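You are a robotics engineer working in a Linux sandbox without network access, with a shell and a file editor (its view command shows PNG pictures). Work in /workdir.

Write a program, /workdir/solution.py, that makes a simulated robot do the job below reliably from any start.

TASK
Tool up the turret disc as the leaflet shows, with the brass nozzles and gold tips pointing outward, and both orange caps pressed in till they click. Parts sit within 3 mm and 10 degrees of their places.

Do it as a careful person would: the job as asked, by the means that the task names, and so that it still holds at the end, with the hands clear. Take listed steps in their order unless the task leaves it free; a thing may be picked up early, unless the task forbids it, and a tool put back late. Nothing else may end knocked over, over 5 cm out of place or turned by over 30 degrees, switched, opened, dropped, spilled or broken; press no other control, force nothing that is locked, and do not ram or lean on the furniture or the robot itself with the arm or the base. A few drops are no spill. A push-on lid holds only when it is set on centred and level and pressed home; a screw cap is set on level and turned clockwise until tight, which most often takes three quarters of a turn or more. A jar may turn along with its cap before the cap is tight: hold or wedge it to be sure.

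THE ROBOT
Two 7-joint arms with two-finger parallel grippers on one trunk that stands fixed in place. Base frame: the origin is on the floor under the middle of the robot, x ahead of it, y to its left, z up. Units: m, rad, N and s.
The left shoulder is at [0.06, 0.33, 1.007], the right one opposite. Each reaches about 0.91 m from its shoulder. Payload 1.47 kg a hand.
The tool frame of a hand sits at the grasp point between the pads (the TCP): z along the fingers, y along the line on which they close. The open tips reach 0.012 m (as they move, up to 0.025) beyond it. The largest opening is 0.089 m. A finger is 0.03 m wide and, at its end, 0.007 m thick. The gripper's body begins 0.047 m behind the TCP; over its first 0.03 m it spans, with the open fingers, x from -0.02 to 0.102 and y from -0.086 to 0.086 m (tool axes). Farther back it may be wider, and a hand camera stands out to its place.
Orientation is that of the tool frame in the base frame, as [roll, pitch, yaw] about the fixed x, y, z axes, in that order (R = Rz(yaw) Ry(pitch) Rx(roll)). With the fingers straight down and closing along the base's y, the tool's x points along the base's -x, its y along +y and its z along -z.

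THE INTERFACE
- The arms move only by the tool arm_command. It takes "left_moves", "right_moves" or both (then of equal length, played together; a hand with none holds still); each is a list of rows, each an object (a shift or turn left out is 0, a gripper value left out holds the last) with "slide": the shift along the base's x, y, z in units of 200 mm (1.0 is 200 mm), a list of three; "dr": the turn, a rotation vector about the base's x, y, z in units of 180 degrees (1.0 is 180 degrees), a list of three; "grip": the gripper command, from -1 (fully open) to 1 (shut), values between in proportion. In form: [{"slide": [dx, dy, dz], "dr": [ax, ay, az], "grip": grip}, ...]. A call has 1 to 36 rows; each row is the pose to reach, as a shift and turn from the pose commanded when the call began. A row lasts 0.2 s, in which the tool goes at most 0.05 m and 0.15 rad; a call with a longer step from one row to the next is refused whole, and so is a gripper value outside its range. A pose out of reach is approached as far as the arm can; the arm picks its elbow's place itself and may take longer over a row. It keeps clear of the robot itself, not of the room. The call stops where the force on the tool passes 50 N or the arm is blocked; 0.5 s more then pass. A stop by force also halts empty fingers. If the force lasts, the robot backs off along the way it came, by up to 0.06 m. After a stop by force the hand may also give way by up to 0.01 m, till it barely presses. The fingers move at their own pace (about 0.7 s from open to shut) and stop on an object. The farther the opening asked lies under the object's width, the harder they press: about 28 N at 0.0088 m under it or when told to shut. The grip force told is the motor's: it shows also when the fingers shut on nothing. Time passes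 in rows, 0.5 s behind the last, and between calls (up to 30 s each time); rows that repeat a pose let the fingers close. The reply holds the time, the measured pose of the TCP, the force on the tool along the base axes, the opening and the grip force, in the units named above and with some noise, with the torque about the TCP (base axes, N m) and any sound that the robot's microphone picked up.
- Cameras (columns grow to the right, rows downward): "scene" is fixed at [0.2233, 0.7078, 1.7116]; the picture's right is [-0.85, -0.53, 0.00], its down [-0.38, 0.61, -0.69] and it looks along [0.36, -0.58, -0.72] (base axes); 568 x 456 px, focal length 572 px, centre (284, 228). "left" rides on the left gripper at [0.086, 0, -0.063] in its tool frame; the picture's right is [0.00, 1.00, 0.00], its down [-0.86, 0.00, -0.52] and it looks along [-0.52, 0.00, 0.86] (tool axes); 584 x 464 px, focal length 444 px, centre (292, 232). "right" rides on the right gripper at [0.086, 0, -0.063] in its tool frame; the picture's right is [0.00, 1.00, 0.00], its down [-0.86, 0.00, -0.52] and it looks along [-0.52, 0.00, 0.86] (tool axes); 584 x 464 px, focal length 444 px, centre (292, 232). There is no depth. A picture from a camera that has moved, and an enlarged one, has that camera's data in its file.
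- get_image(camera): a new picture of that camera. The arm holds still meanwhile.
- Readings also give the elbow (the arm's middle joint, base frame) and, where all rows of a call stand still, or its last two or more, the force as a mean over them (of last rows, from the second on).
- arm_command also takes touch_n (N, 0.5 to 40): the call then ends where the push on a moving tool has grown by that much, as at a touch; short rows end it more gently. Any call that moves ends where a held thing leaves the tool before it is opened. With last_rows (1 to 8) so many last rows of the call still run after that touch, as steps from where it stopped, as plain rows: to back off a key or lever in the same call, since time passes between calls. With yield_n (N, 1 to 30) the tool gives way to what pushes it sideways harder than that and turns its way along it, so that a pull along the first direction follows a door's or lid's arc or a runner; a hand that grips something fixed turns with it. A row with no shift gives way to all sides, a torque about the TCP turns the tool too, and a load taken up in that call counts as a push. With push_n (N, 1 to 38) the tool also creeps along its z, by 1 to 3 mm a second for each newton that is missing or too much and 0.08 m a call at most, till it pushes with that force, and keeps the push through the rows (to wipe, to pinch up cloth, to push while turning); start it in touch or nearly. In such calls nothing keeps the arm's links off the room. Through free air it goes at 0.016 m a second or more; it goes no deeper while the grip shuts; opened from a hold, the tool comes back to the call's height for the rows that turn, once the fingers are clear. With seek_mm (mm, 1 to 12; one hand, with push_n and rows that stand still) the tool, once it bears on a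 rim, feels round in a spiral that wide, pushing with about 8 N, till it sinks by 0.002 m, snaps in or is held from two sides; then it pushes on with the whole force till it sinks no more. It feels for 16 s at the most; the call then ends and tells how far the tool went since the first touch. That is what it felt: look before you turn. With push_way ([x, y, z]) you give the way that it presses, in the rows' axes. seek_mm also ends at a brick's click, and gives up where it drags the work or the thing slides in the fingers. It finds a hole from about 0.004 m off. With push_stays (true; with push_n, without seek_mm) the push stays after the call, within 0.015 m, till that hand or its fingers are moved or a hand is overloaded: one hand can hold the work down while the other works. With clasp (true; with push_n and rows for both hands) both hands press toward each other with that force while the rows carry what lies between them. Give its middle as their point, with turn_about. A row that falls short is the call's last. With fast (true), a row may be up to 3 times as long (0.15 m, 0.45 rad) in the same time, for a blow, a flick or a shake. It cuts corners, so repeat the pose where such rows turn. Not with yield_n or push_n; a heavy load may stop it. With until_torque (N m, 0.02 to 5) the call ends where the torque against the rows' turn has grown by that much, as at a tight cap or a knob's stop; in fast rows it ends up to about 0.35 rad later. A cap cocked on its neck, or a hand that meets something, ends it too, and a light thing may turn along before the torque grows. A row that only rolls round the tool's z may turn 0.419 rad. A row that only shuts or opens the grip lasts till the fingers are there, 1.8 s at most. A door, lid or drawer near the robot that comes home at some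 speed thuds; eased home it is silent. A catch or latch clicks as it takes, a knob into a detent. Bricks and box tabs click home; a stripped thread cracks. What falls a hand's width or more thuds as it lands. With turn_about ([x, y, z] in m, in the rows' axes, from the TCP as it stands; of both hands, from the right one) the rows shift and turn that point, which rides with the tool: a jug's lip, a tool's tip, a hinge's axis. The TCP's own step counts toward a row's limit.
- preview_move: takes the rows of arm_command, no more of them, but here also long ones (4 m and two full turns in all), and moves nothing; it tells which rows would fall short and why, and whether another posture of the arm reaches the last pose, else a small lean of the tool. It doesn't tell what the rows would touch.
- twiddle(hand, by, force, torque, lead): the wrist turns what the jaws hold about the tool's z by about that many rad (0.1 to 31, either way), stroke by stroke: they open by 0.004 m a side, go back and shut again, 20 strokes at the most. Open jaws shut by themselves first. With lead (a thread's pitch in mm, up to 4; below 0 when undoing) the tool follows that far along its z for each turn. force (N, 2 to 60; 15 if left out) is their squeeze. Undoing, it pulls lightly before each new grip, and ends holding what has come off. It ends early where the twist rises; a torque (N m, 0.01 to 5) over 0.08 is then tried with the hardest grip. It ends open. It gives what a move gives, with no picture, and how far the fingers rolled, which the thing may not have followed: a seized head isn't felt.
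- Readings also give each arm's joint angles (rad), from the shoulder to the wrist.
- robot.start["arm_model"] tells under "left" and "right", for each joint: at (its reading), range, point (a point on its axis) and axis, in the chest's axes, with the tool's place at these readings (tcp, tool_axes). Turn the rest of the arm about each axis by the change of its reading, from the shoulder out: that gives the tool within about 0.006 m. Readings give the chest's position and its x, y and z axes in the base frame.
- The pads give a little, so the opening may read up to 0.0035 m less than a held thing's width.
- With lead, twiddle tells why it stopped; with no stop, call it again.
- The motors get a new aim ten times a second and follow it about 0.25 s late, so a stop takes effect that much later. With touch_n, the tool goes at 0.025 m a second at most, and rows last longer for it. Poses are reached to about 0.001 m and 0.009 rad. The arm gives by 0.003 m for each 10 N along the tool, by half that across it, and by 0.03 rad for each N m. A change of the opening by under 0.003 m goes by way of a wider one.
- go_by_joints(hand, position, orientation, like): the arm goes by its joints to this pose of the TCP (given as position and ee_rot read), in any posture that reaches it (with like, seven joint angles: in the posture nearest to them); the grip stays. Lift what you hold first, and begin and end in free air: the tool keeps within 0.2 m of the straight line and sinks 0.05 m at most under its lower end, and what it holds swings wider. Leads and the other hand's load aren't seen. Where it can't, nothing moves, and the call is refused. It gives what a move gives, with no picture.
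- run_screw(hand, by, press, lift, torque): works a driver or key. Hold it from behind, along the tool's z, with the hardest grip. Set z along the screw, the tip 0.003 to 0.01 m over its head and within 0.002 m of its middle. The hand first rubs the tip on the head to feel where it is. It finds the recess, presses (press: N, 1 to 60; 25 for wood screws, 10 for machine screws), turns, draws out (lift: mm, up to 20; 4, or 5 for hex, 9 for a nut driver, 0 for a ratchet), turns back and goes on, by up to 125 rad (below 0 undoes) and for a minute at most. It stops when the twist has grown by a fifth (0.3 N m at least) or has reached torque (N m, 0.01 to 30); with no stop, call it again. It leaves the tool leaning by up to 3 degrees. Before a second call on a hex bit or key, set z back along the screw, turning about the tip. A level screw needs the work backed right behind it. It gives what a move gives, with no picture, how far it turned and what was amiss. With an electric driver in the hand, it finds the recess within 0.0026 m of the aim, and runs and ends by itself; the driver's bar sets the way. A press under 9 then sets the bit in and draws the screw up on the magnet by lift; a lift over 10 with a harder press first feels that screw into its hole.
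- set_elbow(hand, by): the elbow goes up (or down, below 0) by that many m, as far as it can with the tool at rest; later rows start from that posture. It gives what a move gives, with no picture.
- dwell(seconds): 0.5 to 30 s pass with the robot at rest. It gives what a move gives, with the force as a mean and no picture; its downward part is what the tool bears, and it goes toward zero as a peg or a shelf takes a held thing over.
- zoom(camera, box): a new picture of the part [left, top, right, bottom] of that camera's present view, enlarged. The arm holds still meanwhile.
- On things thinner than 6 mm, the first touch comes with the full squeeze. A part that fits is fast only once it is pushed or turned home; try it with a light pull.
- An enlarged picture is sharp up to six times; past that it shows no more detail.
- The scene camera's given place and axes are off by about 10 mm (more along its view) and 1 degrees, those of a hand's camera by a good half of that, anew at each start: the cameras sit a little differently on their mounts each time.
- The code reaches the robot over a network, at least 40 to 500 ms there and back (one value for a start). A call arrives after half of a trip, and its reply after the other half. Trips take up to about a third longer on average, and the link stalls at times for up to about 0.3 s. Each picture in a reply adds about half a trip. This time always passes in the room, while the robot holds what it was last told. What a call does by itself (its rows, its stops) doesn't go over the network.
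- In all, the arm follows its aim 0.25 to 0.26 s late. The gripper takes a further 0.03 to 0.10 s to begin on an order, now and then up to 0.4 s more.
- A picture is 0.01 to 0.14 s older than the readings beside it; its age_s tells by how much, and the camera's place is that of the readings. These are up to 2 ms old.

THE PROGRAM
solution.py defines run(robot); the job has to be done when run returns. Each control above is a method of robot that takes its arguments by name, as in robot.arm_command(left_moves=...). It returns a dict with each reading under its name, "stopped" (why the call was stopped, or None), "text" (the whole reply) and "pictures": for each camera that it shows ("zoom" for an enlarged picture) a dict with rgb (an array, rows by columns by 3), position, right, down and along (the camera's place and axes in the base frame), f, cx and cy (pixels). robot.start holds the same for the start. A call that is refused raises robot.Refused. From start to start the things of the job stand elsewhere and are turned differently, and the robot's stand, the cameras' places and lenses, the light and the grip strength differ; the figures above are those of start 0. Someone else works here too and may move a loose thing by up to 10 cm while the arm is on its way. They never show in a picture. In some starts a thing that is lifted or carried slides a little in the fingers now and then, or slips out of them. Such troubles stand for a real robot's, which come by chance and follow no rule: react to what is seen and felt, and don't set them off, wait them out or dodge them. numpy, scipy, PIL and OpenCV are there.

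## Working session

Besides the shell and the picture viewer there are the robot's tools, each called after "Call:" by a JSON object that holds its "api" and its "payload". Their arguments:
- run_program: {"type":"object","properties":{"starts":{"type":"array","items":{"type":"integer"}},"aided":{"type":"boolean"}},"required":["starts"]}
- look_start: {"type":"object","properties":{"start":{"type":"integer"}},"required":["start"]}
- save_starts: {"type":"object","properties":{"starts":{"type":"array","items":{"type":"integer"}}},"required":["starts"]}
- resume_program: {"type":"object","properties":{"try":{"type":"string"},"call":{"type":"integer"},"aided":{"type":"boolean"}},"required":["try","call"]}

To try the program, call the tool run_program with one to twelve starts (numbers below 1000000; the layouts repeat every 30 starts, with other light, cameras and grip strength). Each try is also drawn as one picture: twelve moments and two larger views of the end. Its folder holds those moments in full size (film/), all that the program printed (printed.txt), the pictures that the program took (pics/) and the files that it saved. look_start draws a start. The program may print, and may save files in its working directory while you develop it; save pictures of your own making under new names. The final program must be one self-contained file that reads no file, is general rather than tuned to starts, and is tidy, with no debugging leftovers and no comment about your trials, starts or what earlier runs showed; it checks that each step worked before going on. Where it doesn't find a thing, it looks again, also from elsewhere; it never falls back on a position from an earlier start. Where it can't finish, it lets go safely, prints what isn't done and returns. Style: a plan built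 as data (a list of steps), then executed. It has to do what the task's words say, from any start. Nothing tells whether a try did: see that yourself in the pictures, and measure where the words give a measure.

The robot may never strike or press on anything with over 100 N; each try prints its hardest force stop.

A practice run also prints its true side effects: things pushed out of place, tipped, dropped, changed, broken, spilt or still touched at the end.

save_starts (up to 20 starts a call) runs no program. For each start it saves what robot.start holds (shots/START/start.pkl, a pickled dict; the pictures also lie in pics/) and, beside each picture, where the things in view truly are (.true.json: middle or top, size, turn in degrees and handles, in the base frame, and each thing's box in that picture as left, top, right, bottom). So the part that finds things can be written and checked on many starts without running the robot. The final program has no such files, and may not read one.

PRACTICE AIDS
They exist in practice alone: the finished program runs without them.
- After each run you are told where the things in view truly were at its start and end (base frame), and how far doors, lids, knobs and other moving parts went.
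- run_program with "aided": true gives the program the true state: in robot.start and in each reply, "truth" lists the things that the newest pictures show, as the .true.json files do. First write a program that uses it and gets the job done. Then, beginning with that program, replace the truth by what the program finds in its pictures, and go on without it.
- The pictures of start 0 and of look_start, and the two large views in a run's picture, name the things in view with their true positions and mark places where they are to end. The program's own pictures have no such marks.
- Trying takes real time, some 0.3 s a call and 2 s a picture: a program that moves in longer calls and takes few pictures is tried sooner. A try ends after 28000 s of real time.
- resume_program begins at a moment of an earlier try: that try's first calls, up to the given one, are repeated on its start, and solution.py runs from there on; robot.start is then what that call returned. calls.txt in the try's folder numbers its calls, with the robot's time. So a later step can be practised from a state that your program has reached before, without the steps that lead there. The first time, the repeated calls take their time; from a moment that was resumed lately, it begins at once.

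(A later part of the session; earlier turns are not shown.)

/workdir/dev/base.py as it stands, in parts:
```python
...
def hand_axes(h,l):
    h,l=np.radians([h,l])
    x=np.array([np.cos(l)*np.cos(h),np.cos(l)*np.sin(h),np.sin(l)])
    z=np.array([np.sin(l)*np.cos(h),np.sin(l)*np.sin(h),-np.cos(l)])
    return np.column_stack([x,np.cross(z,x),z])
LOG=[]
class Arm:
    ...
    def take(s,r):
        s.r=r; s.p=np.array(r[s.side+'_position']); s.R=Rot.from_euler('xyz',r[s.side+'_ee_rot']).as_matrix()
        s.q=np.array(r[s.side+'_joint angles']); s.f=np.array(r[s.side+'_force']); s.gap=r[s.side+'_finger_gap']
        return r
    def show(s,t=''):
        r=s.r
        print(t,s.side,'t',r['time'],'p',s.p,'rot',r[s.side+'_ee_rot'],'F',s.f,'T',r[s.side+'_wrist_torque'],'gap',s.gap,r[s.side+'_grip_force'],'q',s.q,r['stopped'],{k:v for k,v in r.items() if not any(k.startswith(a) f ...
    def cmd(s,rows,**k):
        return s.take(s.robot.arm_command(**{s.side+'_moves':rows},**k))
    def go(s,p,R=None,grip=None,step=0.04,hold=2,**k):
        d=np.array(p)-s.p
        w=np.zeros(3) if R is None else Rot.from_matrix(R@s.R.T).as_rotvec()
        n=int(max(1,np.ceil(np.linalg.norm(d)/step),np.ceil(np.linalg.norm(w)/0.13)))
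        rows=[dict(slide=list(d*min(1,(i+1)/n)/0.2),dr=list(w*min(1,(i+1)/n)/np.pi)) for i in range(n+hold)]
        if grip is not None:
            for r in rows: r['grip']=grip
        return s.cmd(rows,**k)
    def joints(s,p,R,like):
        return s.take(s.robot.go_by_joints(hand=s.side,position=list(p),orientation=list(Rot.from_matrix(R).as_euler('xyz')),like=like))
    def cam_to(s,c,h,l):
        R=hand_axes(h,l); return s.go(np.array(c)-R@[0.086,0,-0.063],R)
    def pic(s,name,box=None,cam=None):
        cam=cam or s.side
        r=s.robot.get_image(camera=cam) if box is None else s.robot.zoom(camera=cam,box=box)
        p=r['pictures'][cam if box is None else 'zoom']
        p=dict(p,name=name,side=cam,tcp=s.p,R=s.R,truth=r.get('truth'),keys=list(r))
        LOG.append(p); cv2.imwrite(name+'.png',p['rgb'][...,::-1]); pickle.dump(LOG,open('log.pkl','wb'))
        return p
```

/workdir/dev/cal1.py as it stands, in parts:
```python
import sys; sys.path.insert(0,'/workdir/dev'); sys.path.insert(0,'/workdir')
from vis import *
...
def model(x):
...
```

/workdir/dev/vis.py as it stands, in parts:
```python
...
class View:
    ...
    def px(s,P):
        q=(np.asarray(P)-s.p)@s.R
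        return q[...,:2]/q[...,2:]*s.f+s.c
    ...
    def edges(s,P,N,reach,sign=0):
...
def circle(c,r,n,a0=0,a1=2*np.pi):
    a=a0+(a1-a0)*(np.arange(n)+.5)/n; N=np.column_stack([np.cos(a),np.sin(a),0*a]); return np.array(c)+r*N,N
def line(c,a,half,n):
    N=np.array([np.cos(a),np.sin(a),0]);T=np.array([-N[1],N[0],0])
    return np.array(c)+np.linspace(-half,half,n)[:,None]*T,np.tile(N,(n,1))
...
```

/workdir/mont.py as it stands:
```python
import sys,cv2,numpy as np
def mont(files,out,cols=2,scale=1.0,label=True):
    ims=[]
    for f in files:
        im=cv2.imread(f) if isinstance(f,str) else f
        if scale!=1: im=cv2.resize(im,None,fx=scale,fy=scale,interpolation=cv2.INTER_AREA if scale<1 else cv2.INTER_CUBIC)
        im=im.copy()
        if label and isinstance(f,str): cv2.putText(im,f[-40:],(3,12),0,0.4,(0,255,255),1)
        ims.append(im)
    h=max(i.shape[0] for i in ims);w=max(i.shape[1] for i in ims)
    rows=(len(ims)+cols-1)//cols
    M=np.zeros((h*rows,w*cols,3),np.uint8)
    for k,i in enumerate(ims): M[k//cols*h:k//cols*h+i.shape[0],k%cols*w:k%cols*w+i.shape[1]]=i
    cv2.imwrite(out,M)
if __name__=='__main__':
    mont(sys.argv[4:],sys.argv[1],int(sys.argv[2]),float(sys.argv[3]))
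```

View /workdir/pics/m1.png

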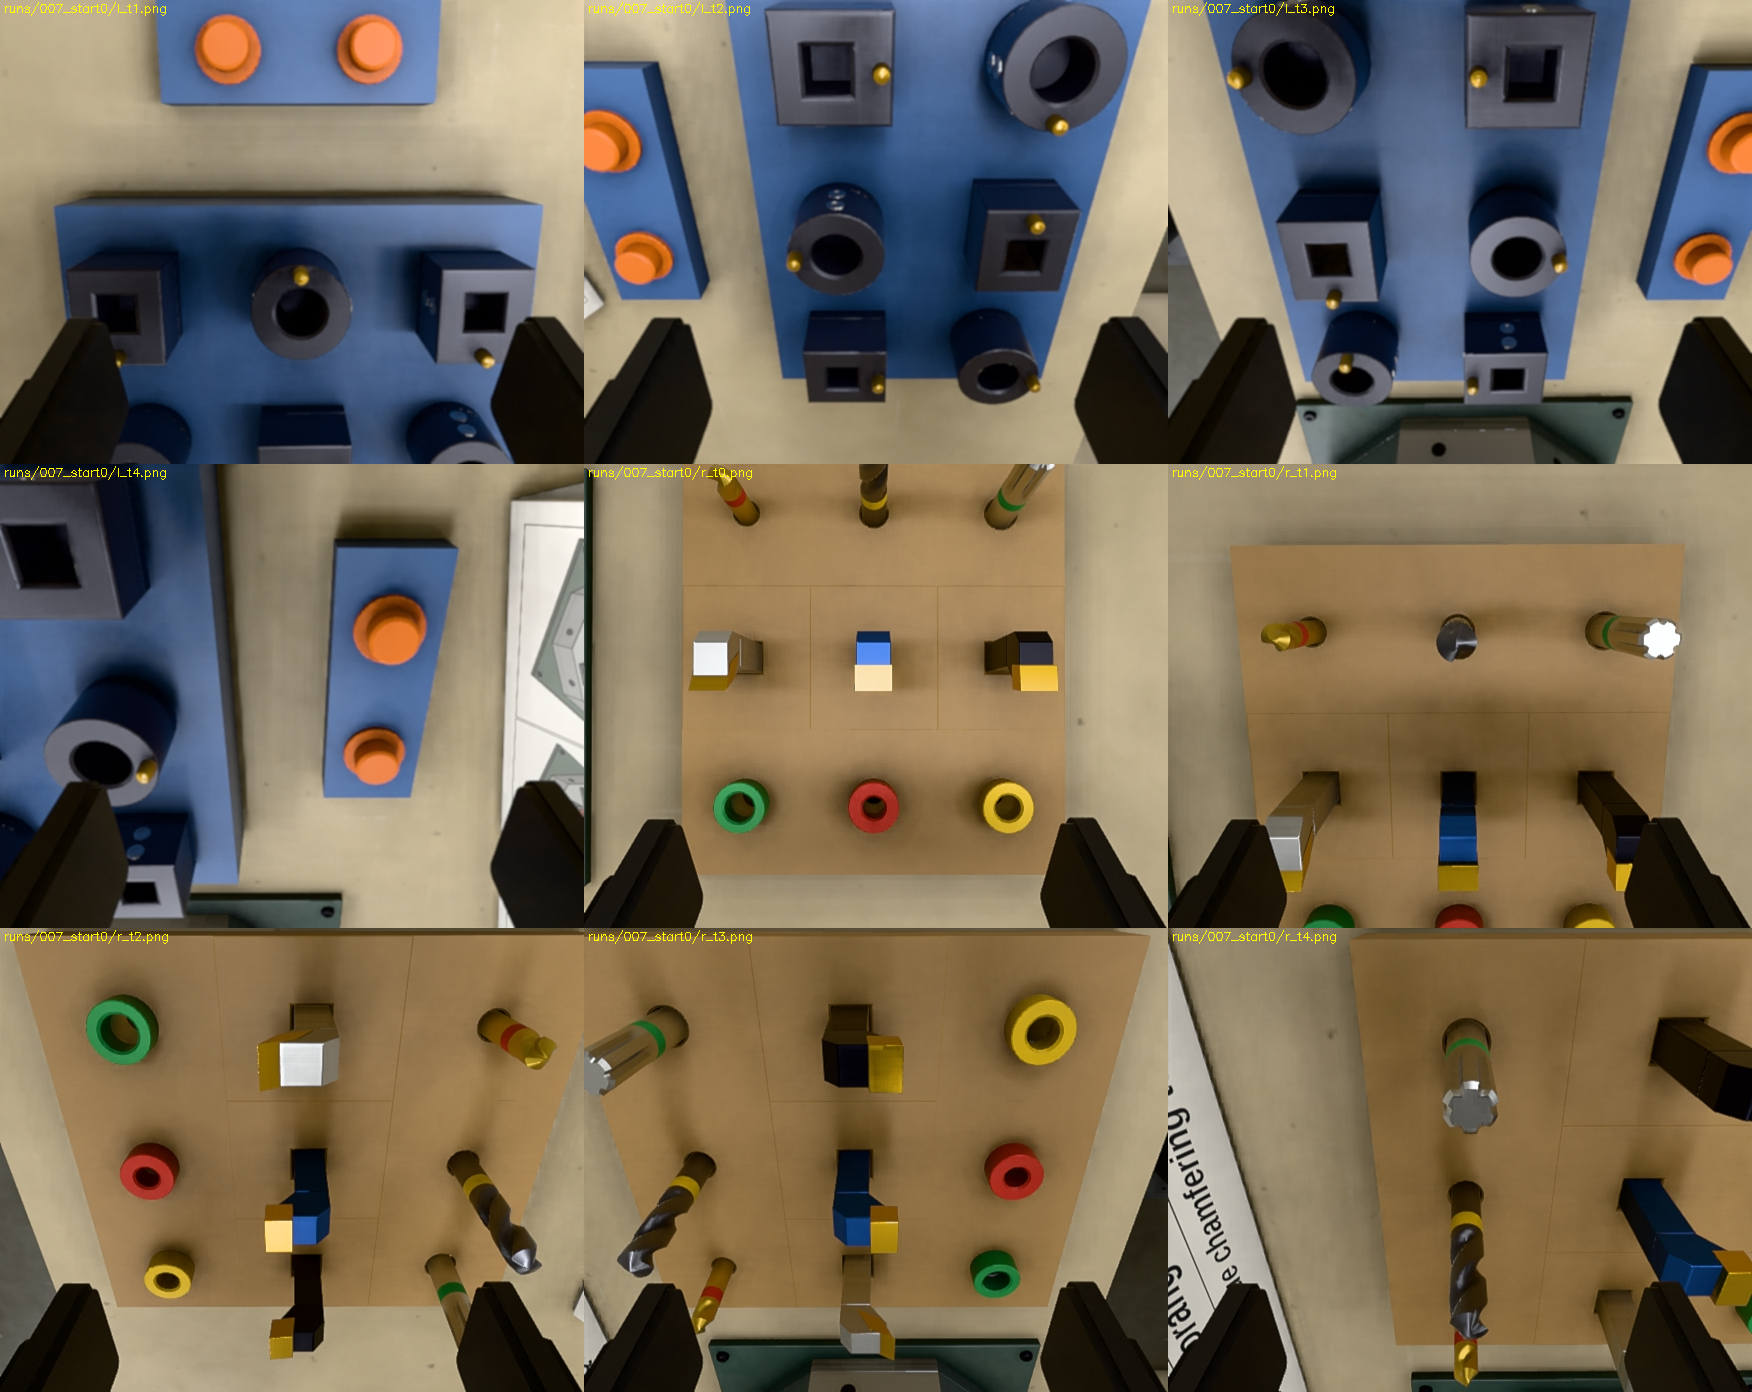

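View /workdir/pics/m2.png

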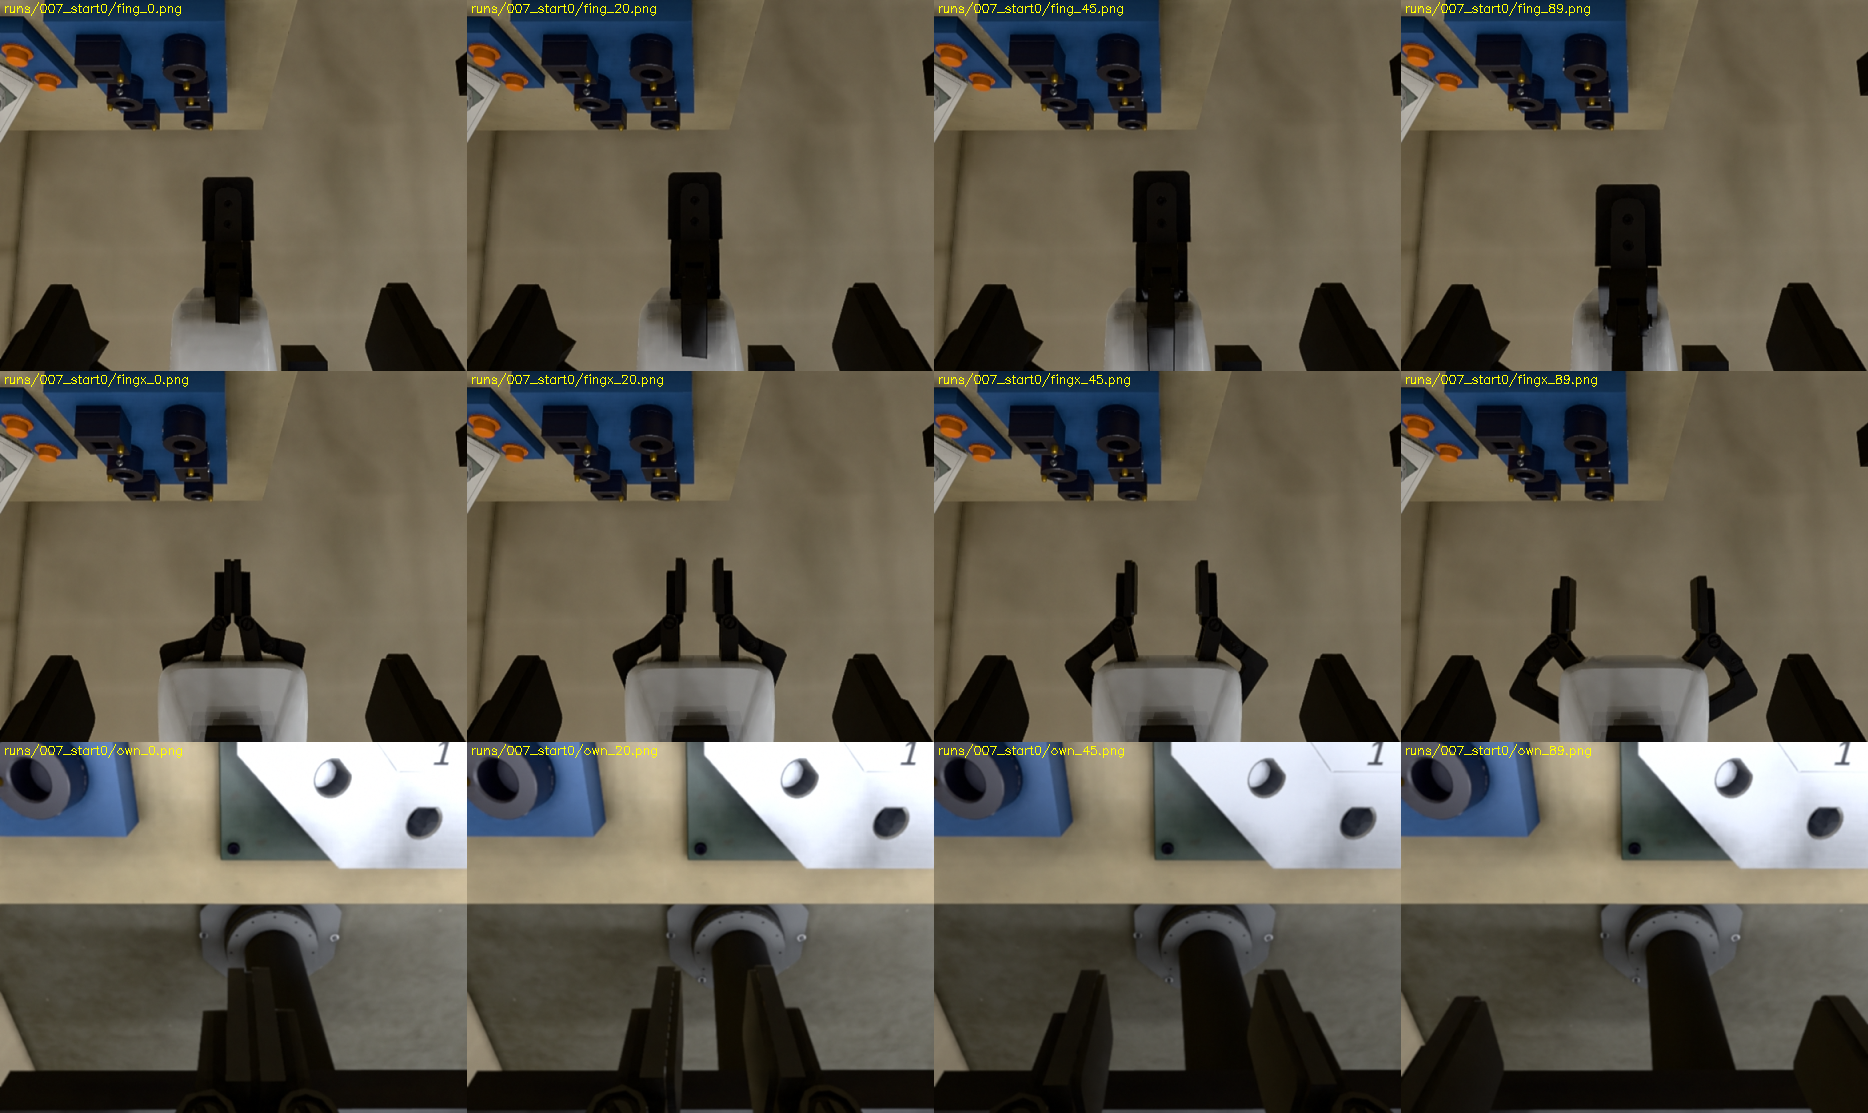

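```bash
cd /workdir; cat > dev/meas.py <<'E'
import sys; sys.path.insert(0,'/workdir/dev'); sys.path.insert(0,'/workdir')
from vis import *
from mont import mont
np.set_printoptions(precision=4,suppress=True,linewidth=200)
M={'left':np.array([-0.00482,0.00428,0.00462,-0.00263,0.00464,-0.0003]),'right':np.array([0.00149,-0.00498,-0.00398,0.00822,0.00044,0.00013])}
log=pickle.load(open('runs/007_start0/log.pkl','rb'))+pickle.load(open('runs/005_start0/log.pkl','rb'))
VV={p['name']:View(p,M[p['side']]) for p in log}
Lv=[VV[k] for k in 'l_t0 l_t1 l_t2 l_t3 l_t4 l_wide l_tray'.split()]
Rv=[VV[k] for k in 'r_t0 r_t1 r_t2 r_t3 r_t4 r_wide r_tray'.split()]
def fit(name,V,model,x,reaches=(8,5,3,2,2)):
    x=np.array(x,float);x0=x.copy()
    for reach in reaches:
        P,N=model(x);E=[v.edges(P,N,reach) for v in V]
        def res(x):
            P,N=model(x); return np.concatenate([np.sum((v.px(P)-e[0])*e[1],1)[e[2]] for v,e in zip(V,E)]+[(x-x0)/0.01])
        r=least_squares(res,x,loss='cauchy',f_scale=max(0.3,reach/8),x_scale=0.001);x=r.x
    print(name,x,np.median(abs(r.fun)).round(2)); return x
def cat(*a): return np.vstack([i[0] for i in a]),np.vstack([i[1] for i in a])
def rect(c,a,b,yaw=0,n=12): return cat(*[line(np.array(c)+h*np.array([np.cos(yaw+k*np.pi/2),np.sin(yaw+k*np.pi/2),0]),yaw+k*np.pi/2,w*0.8,n) for k,(h,w) in enumerate([(a,b),(b,a)]*2)])
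if __name__=='__main__':
  for z in (0.803,0.808):
    for c in ([0.597,0.4],[0.598,0.24],[0.682,0.32]):
        fit('round',Lv,lambda x:cat(circle(x[:3],x[3],40),circle(x[:3],x[4],30)),c+[z,0.022,0.012])
    for c,yaw in (([0.680,0.4],0),([0.68,0.24],0),([0.597,0.318],np.pi/2)):
        fit('square',Lv,lambda x:rect(x[:3],x[3],x[4],yaw),c+[z,0.022,0.02])
  fit('tray',Lv,lambda x:rect(x[:3],x[3],x[4],0,30),[0.64,0.32,0.775,0.085,0.12],(12,8,5,3,2))
  fit('captray',Lv,lambda x:rect(x[:3],x[3],x[4],0,30),[0.8,0.32,0.76,0.025,0.07],(12,8,5,3,2))
  fit('block',Rv,lambda x:rect(x[:3],x[3],x[4],0,30),[0.67,-0.32,0.775,0.125,0.11],(12,8,5,3,2))
  for c in ([0.8,0.355],[0.8,0.285]):
    fit('capfl',Lv,lambda x:circle(x[:3],x[3],40),c+[0.765,0.0155]);fit('captop',Lv,lambda x:circle(x[:3],x[3],40),c+[0.776,0.010],(3,2,2))
  for y,r in ((-0.245,0.009),(-0.32,0.007),(-0.395,0.008)):
    fit('sleeve',Rv,lambda x:cat(circle(x[:3],x[3],40),circle(x[:3],x[4],30)),[0.585,y,0.786,0.014,r],(3,2,2))
E
python3 dev/meas.py
```

```text
round [0.5976 0.3995 0.8134 0.0218 0.0117] 0.42
round [0.5979 0.2397 0.8138 0.0217 0.0123] 0.37
round [0.6832 0.32   0.8035 0.0225 0.0127] 0.36
square [0.6808 0.3996 0.8141 0.0215 0.0195] 0.45
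square [0.6806 0.2398 0.813  0.0215 0.0193] 0.2
square [0.5974 0.3176 0.8129 0.0214 0.0197] 0.25
round [0.5976 0.3995 0.8134 0.0218 0.0117] 0.41
round [0.5979 0.2397 0.8138 0.0217 0.0123] 0.38
round [0.6829 0.32   0.8142 0.0216 0.0122] 0.37
square [0.6808 0.3996 0.8141 0.0215 0.0195] 0.44
square [0.6806 0.2398 0.813  0.0215 0.0193] 0.2
square [0.5974 0.3176 0.8129 0.0214 0.0197] 0.25
tray [0.6405 0.3198 0.7796 0.0851 0.1202] 0.19
captray [0.8007 0.3202 0.7596 0.0251 0.0702] 0.18
block [ 0.6697 -0.3198  0.7722  0.1275  0.1127] 0.3
capfl [0.8006 0.355  0.7632 0.0162] 0.24
captop [0.8002 0.3547 0.7747 0.0106] 0.44
capfl [0.8008 0.285  0.7634 0.0162] 0.2
captop [0.8002 0.2849 0.7747 0.0105] 0.44
sleeve [ 0.584  -0.245   0.7854  0.014   0.0093] 0.26
sleeve [ 0.5844 -0.3203  0.7858  0.0139  0.0073] 0.25
sleeve [ 0.5848 -0.3954  0.7861  0.014   0.0083] 0.25
```

```bash
cd /workdir; cat > dev/e4.py <<'E'
np.set_printoptions(precision=4,suppress=True,linewidth=200)
def G(w): return float(np.clip(1-2*w/0.089,-1,1))
def run(robot):
    L,R=Arm(robot,'left'),Arm(robot,'right')
    L.joints([0.5,0.36,1.05],hand_axes(0,30),[0,-0.2,0,1.9,0,1.0,0])
    R.joints([0.5,-0.36,1.05],hand_axes(0,30),[0,-0.2,0,1.9,0,1.0,0])
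    jobs=[(L,R,1,[('rh',0.5978,0.24,0.788,0.044,0.010,15),('sh',0.6805,0.24,0.788,0.040,0.010,20),('cap',0.8,0.285,0.765,0.022,0.006,20)]),
          (R,L,-1,[('slv',0.585,-0.245,0.7735,0.028,0.006,20),('spot',0.755,-0.245,0.79,0.012,0.008,22),('twist',0.755,-0.32,0.80,0.014,0.008,22),('ream',0.755,-0.395,0.80,0.016,0.008,22),('fin',0.663,-0.245,0.80,0.016,0.008,20),('cham',0.663,-0.32,0.80,0.016,0.008,20)])]
    for A,B,sg,parts in jobs:
        A.go([0.6,0.3*sg,1.0],hand_axes(0,20))
        B.go([0.5,-0.2*sg,1.05],hand_axes(-45*sg,0))
        B.cam_to([0.58,-0.12*sg,0.95],-90*sg,-50); B.show()
        for name,x,y,low,w,back,l in parts:
            Rm=hand_axes(0,l); p=np.array([x-back,y,low])-Rm@[-0.015,0,0.025]
            A.go([p[0],p[1],0.93],Rm,grip=G(w+0.02)); A.pic(name+'_0')
            A.go(p,Rm,step=0.02); A.show(name+' down'); A.pic(name+'_1')
            A.cmd([dict(grip=1)]*2); A.show(' shut'); A.pic(name+'_2')
            A.cmd([dict(slide=[0,0,min(0.1,0.01*(i+1))/0.2]) for i in range(12)]); A.show(' up')
            A.go([0.58,0.13*sg,0.96],Rm); A.take(robot.dwell(seconds=0.5)); A.pic(name+'_3')
            q=B.pic(name+'_s'); LOG[-1]['other']=(A.p,A.R,A.gap)
            Rc=np.column_stack([q['right'],q['down'],q['along']]); c=(A.p+[0,0,-0.035]-q['position'])@Rc; u=c[:2]/c[2]*q['f']+[q['cx'],q['cy']]
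            B.pic(name+'_z',box=[int(u[0]-120),int(u[1]-95),int(u[0]+120),int(u[1]+95)])
            A.go([p[0],p[1],0.93],Rm); A.go(p+[0,0,0.04],Rm)
            A.go(p+[0,0,-0.005],step=0.004,hold=0,touch_n=8); A.show(' back %s'%((A.p-p)*1e3))
            A.cmd([dict(grip=G(w+0.02))]*2)
            A.go([p[0],p[1],0.93],Rm)
        B.go([0.5,-0.2*sg,1.05],hand_axes(-45*sg,0))
E
cat dev/base.py dev/e4.py > solution.py
```

```text
(no output)
```

Call:
{"api": "run_program", "payload": {"starts": [0]}}

```text
start 0: the program ran to its end; ended at 244 s after 163 calls; force stops 0; side effects: none; picture: runs/008_start0/film.png
truly, at the start (base frame, m): round holder middle [0.597, 0.4, 0.781], turned -180.0 degrees; square holder middle [0.597, 0.318, 0.781], turned -90.0 degrees; round holder middle [0.598, 0.24, 0.781], turned 90.0 degrees; square holder middle [0.68, 0.4, 0.781], turned -180.0 degrees; round holder middle [0.682, 0.32, 0.781], turned 0.0 degrees; square holder middle [0.68, 0.24, 0.781], turned -180.0 degrees; red sleeve middle [0.585, -0.32, 0.768], turned -90.0 degrees; spot drill middle [0.755, -0.245, 0.785], turned -90.0 degrees; yellow sleeve middle [0.585, -0.395, 0.768], turned -90.0 degrees; twist drill middle [0.755, -0.32, 0.8], turned -90.0 degrees; green sleeve middle [0.585, -0.245, 0.768], turned -90.0 degrees; reamer middle [0.755, -0.395, 0.793], turned -90.0 degrees; roughing tool middle [0.663, -0.395, 0.79], turned -180.0 degrees; finishing tool middle [0.663, -0.245, 0.79], turned -180.0 degrees; chamfering tool middle [0.663, -0.32, 0.79], turned -180.0 degrees; blanking cap middle [0.8, 0.355, 0.762], turned 180.0 degrees
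truly, at the end (base frame, m): round holder middle [0.597, 0.4, 0.781], turned -180.0 degrees; square holder middle [0.597, 0.318, 0.781], turned -90.0 degrees; round holder middle [0.598, 0.24, 0.781], turned 90.0 degrees; square holder middle [0.68, 0.4, 0.781], turned -180.0 degrees; round holder middle [0.682, 0.32, 0.781], turned 0.0 degrees; square holder middle [0.68, 0.24, 0.781], turned 180.0 degrees; red sleeve middle [0.585, -0.32, 0.768], turned -90.0 degrees; spot drill middle [0.756, -0.245, 0.785], turned -90.0 degrees; yellow sleeve middle [0.585, -0.395, 0.768], turned -90.0 degrees; twist drill middle [0.755, -0.32, 0.8], turned -90.0 degrees; green sleeve middle [0.584, -0.245, 0.768], turned -90.0 degrees; reamer middle [0.756, -0.395, 0.793], turned -90.0 degrees; roughing tool middle [0.663, -0.395, 0.79], turned -180.0 degrees; finishing tool middle [0.664, -0.245, 0.79], turned -180.0 degrees; chamfering tool middle [0.664, -0.32, 0.79], turned 180.0 degrees; blanking cap middle [0.8, 0.355, 0.762], turned 180.0 degrees
0.753  -0.3943  0.8302] rot [3.14, -0.389, -0.004] F [-0.4  0.2  0.4] T [-0.01, 0.01, 0.01] gap 0.0161 28.0 q [-0.609  0.806  0.63   1.578 -0.703  0.565  0.321] stopped in row 12 (right hand): the force on the tool changed by as much as was asked; the commanded pose now lies on the row's line, as far along as the tool got {"right joints allow a turn about the tool's z of": [3.665, -3.491]}
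fin down right t 197.4 p [ 0.6603 -0.2439  0.828 ] rot [3.141, -0.349, -0.002] F [ 0.5 -0.5 -0.1] T [0.03, 0.0, -0.03] gap 0.036 0.0 q [-0.466  0.555  0.646  1.953 -0.785  0.489  0.707] None {"right joints allow a turn about the tool's z of": [3.665, -4.014]}
 shut right t 199.2 p [ 0.6604 -0.244   0.8282] rot [3.141, -0.349, -0.002] F [-0.4 -0.2  0.9] T [-0.01, 0.0, 0.01] gap 0.0166 28.1 q [-0.466  0.555  0.646  1.953 -0.785  0.489  0.707] None {"right joints allow a turn about the tool's z of": [3.665, -4.014]}
 up right t 202.6 p [ 0.6609 -0.2438  0.9284] rot [3.141, -0.347, -0.002] F [ 0.4 -0.7 -1.8] T [-0.03, -0.02, -0.01] gap 0.0166 27.9 q [-0.609  0.4    0.843  1.901 -0.56   0.682  0.531] None {"right joints allow a turn about the tool's z of": [2.793, -3.84]}
 back [ 0.0551  0.7    -0.4226] right t 212.9 p [ 0.6606 -0.2443  0.8282] rot [3.136, -0.352, 0.0] F [-2.3 -0.8  4.9] T [0.0, 0.14, 0.03] gap 0.0166 27.9 q [-0.469  0.559  0.651  1.951 -0.803  0.49   0.721] None {"right joints allow a turn about the tool's z of": [3.665, -4.014]}
cham down right t 220.7 p [ 0.6603 -0.3204  0.827 ] rot [-3.14, -0.353, 0.0] F [-0.5  0.6  0.5] T [0.0, 0.03, -0.01] gap 0.0363 0.0 q [-0.613  0.538  0.641  1.995 -0.709  0.431  0.513] None {"right joints allow a turn about the tool's z of": [3.84, -3.84]}
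 shut right t 222.5 p [ 0.6604 -0.3204  0.8273] rot [-3.14, -0.353, 0.0] F [-1.4  0.1  0.7] T [0.04, -0.01, -0.02] gap 0.0169 27.6 q [-0.613  0.536  0.642  1.995 -0.709  0.431  0.513] None {"right joints allow a turn about the tool's z of": [3.84, -3.84]}
 up right t 225.9 p [ 0.6608 -0.32    0.9272] rot [-3.14, -0.353, 0.0] F [ 0.2 -1.  -2.6] T [0.02, 0.01, 0.02] gap 0.0169 28.2 q [-0.771  0.375  0.853  1.944 -0.478  0.634  0.34 ] None {"right joints allow a turn about the tool's z of": [2.967, -3.84]}
 back [ 1.1551  0.1    -1.2226] right t 237.1 p [ 0.6617 -0.3199  0.8274] rot [3.138, -0.345, 0.0] F [-0.6  1.2  3. ] T [0.05, -0.02, 0.02] gap 0.0169 28.4 q [-0.625  0.55   0.661  1.981 -0.73   0.454  0.527] None {"right joints allow a turn about the tool's z of": [3.665, -3.84]}
```

```bash
cd /workdir; d=$(ls -d runs/* | tail -1); sed 's/{"\(left\|right\) joints allow[^]]*\]//; s/q \[[^]]*\]//' $d/printed.txt; python3 mont.py pics/m1.png 3 1 $d/*_z.png;  python3 mont.py pics/m2.png 3 1 $d/*_3.png
```

```text
 right t 15.3 p [ 0.58   -0.0169  0.9756] rot [3.141, 0.869, -1.569] F [0.  0.1 0.4] T [-0.01, -0.01, -0.01] gap 0.0892 0.1  None }
rh down left t 19.5 p [0.5961 0.2402 0.8151] rot [-3.14, -0.26, 0.002] F [ 0.  -0.3  0. ] T [0.01, 0.03, 0.01] gap 0.0639 0.0  None }
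 shut left t 21.2 p [0.5963 0.2402 0.8155] rot [-3.14, -0.26, 0.002] F [-0.3  0.4  0.8] T [-0.08, -0.03, 0.0] gap 0.0437 28.0  None }
 up left t 24.6 p [0.5956 0.2399 0.9151] rot [-3.14, -0.26, 0.002] F [-0.2  0.1 -3.6] T [-0.02, 0.01, -0.01] gap 0.0437 28.1  None }
 back [ 0.8816  0.     -0.4304] left t 34.8 p [0.5967 0.24   0.8156] rot [3.138, -0.265, -0.005] F [ 0.4  0.2 -2.9] T [0.01, 0.0, 0.0] gap 0.0437 27.7  stopped in row 12 (left hand): the force on the tool changed by as much as was asked; the commanded pose now lies on the row's line, as far along as the tool got }
sh down left t 42.0 p [0.6768 0.24   0.8169] rot [-3.141, -0.353, 0.002] F [-0.3  1.   0.7] T [-0.01, 0.02, 0.0] gap 0.0603 0.1  None }
 shut left t 43.7 p [0.6768 0.2399 0.8171] rot [-3.141, -0.353, 0.002] F [ 0.3 -0.3 -0.3] T [0.05, -0.02, -0.03] gap 0.0401 28.0  None }
 up left t 47.1 p [0.6768 0.2385 0.9172] rot [-3.141, -0.351, 0.002] F [-0.3 -0.2 -5.1] T [0.01, 0.01, 0.02] gap 0.0401 27.9  None }
 back [0.5551 0.     0.5774] left t 57.6 p [0.6766 0.24   0.8172] rot [-3.14, -0.351, -0.005] F [-0.9  0.1 -3.1] T [-0.03, 0.0, -0.01] gap 0.0401 27.9  stopped in row 12 (left hand): the force on the tool changed by as much as was asked; the commanded pose now lies on the row's line, as far along as the tool got }
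cap down left t 65.2 p [0.7993 0.2847 0.7939] rot [3.141, -0.348, -0.004] F [-0.2  0.  -0.7] T [0.01, -0.01, -0.01] gap 0.0416 0.0  None }
 shut left t 66.9 p [0.7993 0.2847 0.7941] rot [3.141, -0.348, -0.004] F [-0.3 -1.  -0.5] T [0.02, -0.01, 0.02] gap 0.0217 28.0  None }
 up left t 70.3 p [0.7993 0.285  0.8936] rot [3.141, -0.348, -0.004] F [ 0.4 -0.6 -0.1] T [-0.02, 0.01, -0.01] gap 0.0217 27.8  None }
 back [ 0.4551 -0.3     0.3774] left t 82.0 p [0.8    0.2847 0.794 ] rot [-3.14, -0.351, 0.0] F [-1.2 -0.2  6.3] T [0.07, 0.08, 0.02] gap 0.0217 28.2  None }
 left t 96.7 p [0.5801 0.0167 0.9755] rot [3.14, 0.873, 1.569] F [ 0.9  0.2 -0.2] T [-0.01, -0.01, -0.04] gap 0.0418 0.1  None }
slv down right t 101.1 p [ 0.5846 -0.2451  0.8027] rot [3.14, -0.354, 0.0] F [-0.4 -0.4 -0.3] T [-0.01, 0.03, 0.03] gap 0.0479 0.1  None }
 shut right t 102.9 p [ 0.5845 -0.2451  0.8028] rot [3.14, -0.356, 0.0] F [-0.6 -0.1  0.5] T [0.02, -0.01, 0.02] gap 0.0279 28.1  None }
 up right t 106.2 p [ 0.5846 -0.246   0.9026] rot [3.14, -0.354, 0.0] F [ 0.2  0.9 -0.8] T [-0.02, 0.01, 0.04] gap 0.0279 28.4  None }
 back [-0.4449 -0.1     2.4774] right t 116.6 p [ 0.5841 -0.2451  0.8046] rot [3.14, -0.353, 0.0] F [-0.7 -0.9  1.7] T [-0.04, -0.02, 0.0] gap 0.0279 27.8  stopped in row 12 (right hand): the force on the tool changed by as much as was asked; the commanded pose now lies on the row's line, as far along as the tool got }
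spot down right t 124.4 p [ 0.7505 -0.2446  0.8189] rot [-3.138, -0.382, -0.002] F [ 0.  -0.3  0.1] T [0.01, 0.01, -0.01] gap 0.0323 0.1  None }
 shut right t 126.1 p [ 0.7506 -0.2447  0.8192] rot [-3.138, -0.384, -0.002] F [ 0.4  0.1 -0.6] T [-0.01, -0.02, 0.0] gap 0.012 27.7  None }
 up right t 129.5 p [ 0.751  -0.2447  0.9185] rot [-3.138, -0.384, -0.002] F [0.9 0.8 0. ] T [-0.04, 0.02, -0.02] gap 0.012 27.5  None }
 back [0.3574 0.4    0.2013] right t 140.6 p [ 0.7519 -0.2446  0.819 ] rot [-3.138, -0.382, -0.002] F [-2.6 -1.1  4.7] T [-0.08, 0.13, -0.01] gap 0.012 28.4  None }
twist down right t 148.0 p [ 0.7526 -0.3206  0.8277] rot [3.135, -0.388, 0.007] F [-0.2 -0.6 -0.6] T [0.03, -0.02, 0.02] gap 0.0339 0.0  None }
 shut right t 149.8 p [ 0.7519 -0.3205  0.8278] rot [3.136, -0.388, 0.007] F [ 0.   0.6 -0.3] T [0.02, -0.02, 0.0] gap 0.014 27.7  None }
 up right t 153.2 p [ 0.7519 -0.3204  0.9284] rot [3.134, -0.387, 0.007] F [-0.2 -0.2 -0.8] T [-0.01, 0.03, 0.02] gap 0.014 28.3  None }
 back [ 1.2574  0.2    -0.8987] right t 164.7 p [ 0.7528 -0.3198  0.8279] rot [3.14, -0.384, 0.0] F [-1.8  0.   4.5] T [0.0, 0.09, 0.01] gap 0.014 28.2  None }
ream down right t 172.3 p [ 0.7522 -0.3953  0.8299] rot [-3.136, -0.382, 0.0] F [ 0.4 -0.1  0.6] T [0.01, -0.01, -0.05] gap 0.0361 0.1  None }
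 shut right t 174.1 p [ 0.7522 -0.3953  0.8299] rot [-3.136, -0.382, 0.0] F [0.8 0.6 0.1] T [-0.01, 0.02, 0.02] gap 0.0161 28.0  None }
 up right t 177.5 p [ 0.7511 -0.3949  0.9297] rot [-3.136, -0.382, 0.0] F [ 0.3  0.  -0.6] T [-0.01, -0.01, -0.03] gap 0.0161 27.9  None }
 back [1.4574 0.7    1.4013] right t 189.8 p [ 0.753  -0.3943  0.8302] rot [3.14, -0.389, -0.004] F [-0.4  0.2  0.4] T [-0.01, 0.01, 0.01] gap 0.0161 28.0  stopped in row 12 (right hand): the force on the tool changed by as much as was asked; the commanded pose now lies on the row's line, as far along as the tool got }
fin down right t 197.4 p [ 0.6603 -0.2439  0.828 ] rot [3.141, -0.349, -0.002] F [ 0.5 -0.5 -0.1] T [0.03, 0.0, -0.03] gap 0.036 0.0  None }
 shut right t 199.2 p [ 0.6604 -0.244   0.8282] rot [3.141, -0.349, -0.002] F [-0.4 -0.2  0.9] T [-0.01, 0.0, 0.01] gap 0.0166 28.1  None }
 up right t 202.6 p [ 0.6609 -0.2438  0.9284] rot [3.141, -0.347, -0.002] F [ 0.4 -0.7 -1.8] T [-0.03, -0.02, -0.01] gap 0.0166 27.9  None }
 back [ 0.0551  0.7    -0.4226] right t 212.9 p [ 0.6606 -0.2443  0.8282] rot [3.136, -0.352, 0.0] F [-2.3 -0.8  4.9] T [0.0, 0.14, 0.03] gap 0.0166 27.9  None }
cham down right t 220.7 p [ 0.6603 -0.3204  0.827 ] rot [-3.14, -0.353, 0.0] F [-0.5  0.6  0.5] T [0.0, 0.03, -0.01] gap 0.0363 0.0  None }
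 shut right t 222.5 p [ 0.6604 -0.3204  0.8273] rot [-3.14, -0.353, 0.0] F [-1.4  0.1  0.7] T [0.04, -0.01, -0.02] gap 0.0169 27.6  None }
 up right t 225.9 p [ 0.6608 -0.32    0.9272] rot [-3.14, -0.353, 0.0] F [ 0.2 -1.  -2.6] T [0.02, 0.01, 0.02] gap 0.0169 28.2  None }
 back [ 1.1551  0.1    -1.2226] right t 237.1 p [ 0.6617 -0.3199  0.8274] rot [3.138, -0.345, 0.0] F [-0.6  1.2  3. ] T [0.05, -0.02, 0.02] gap 0.0169 28.4  None }
```

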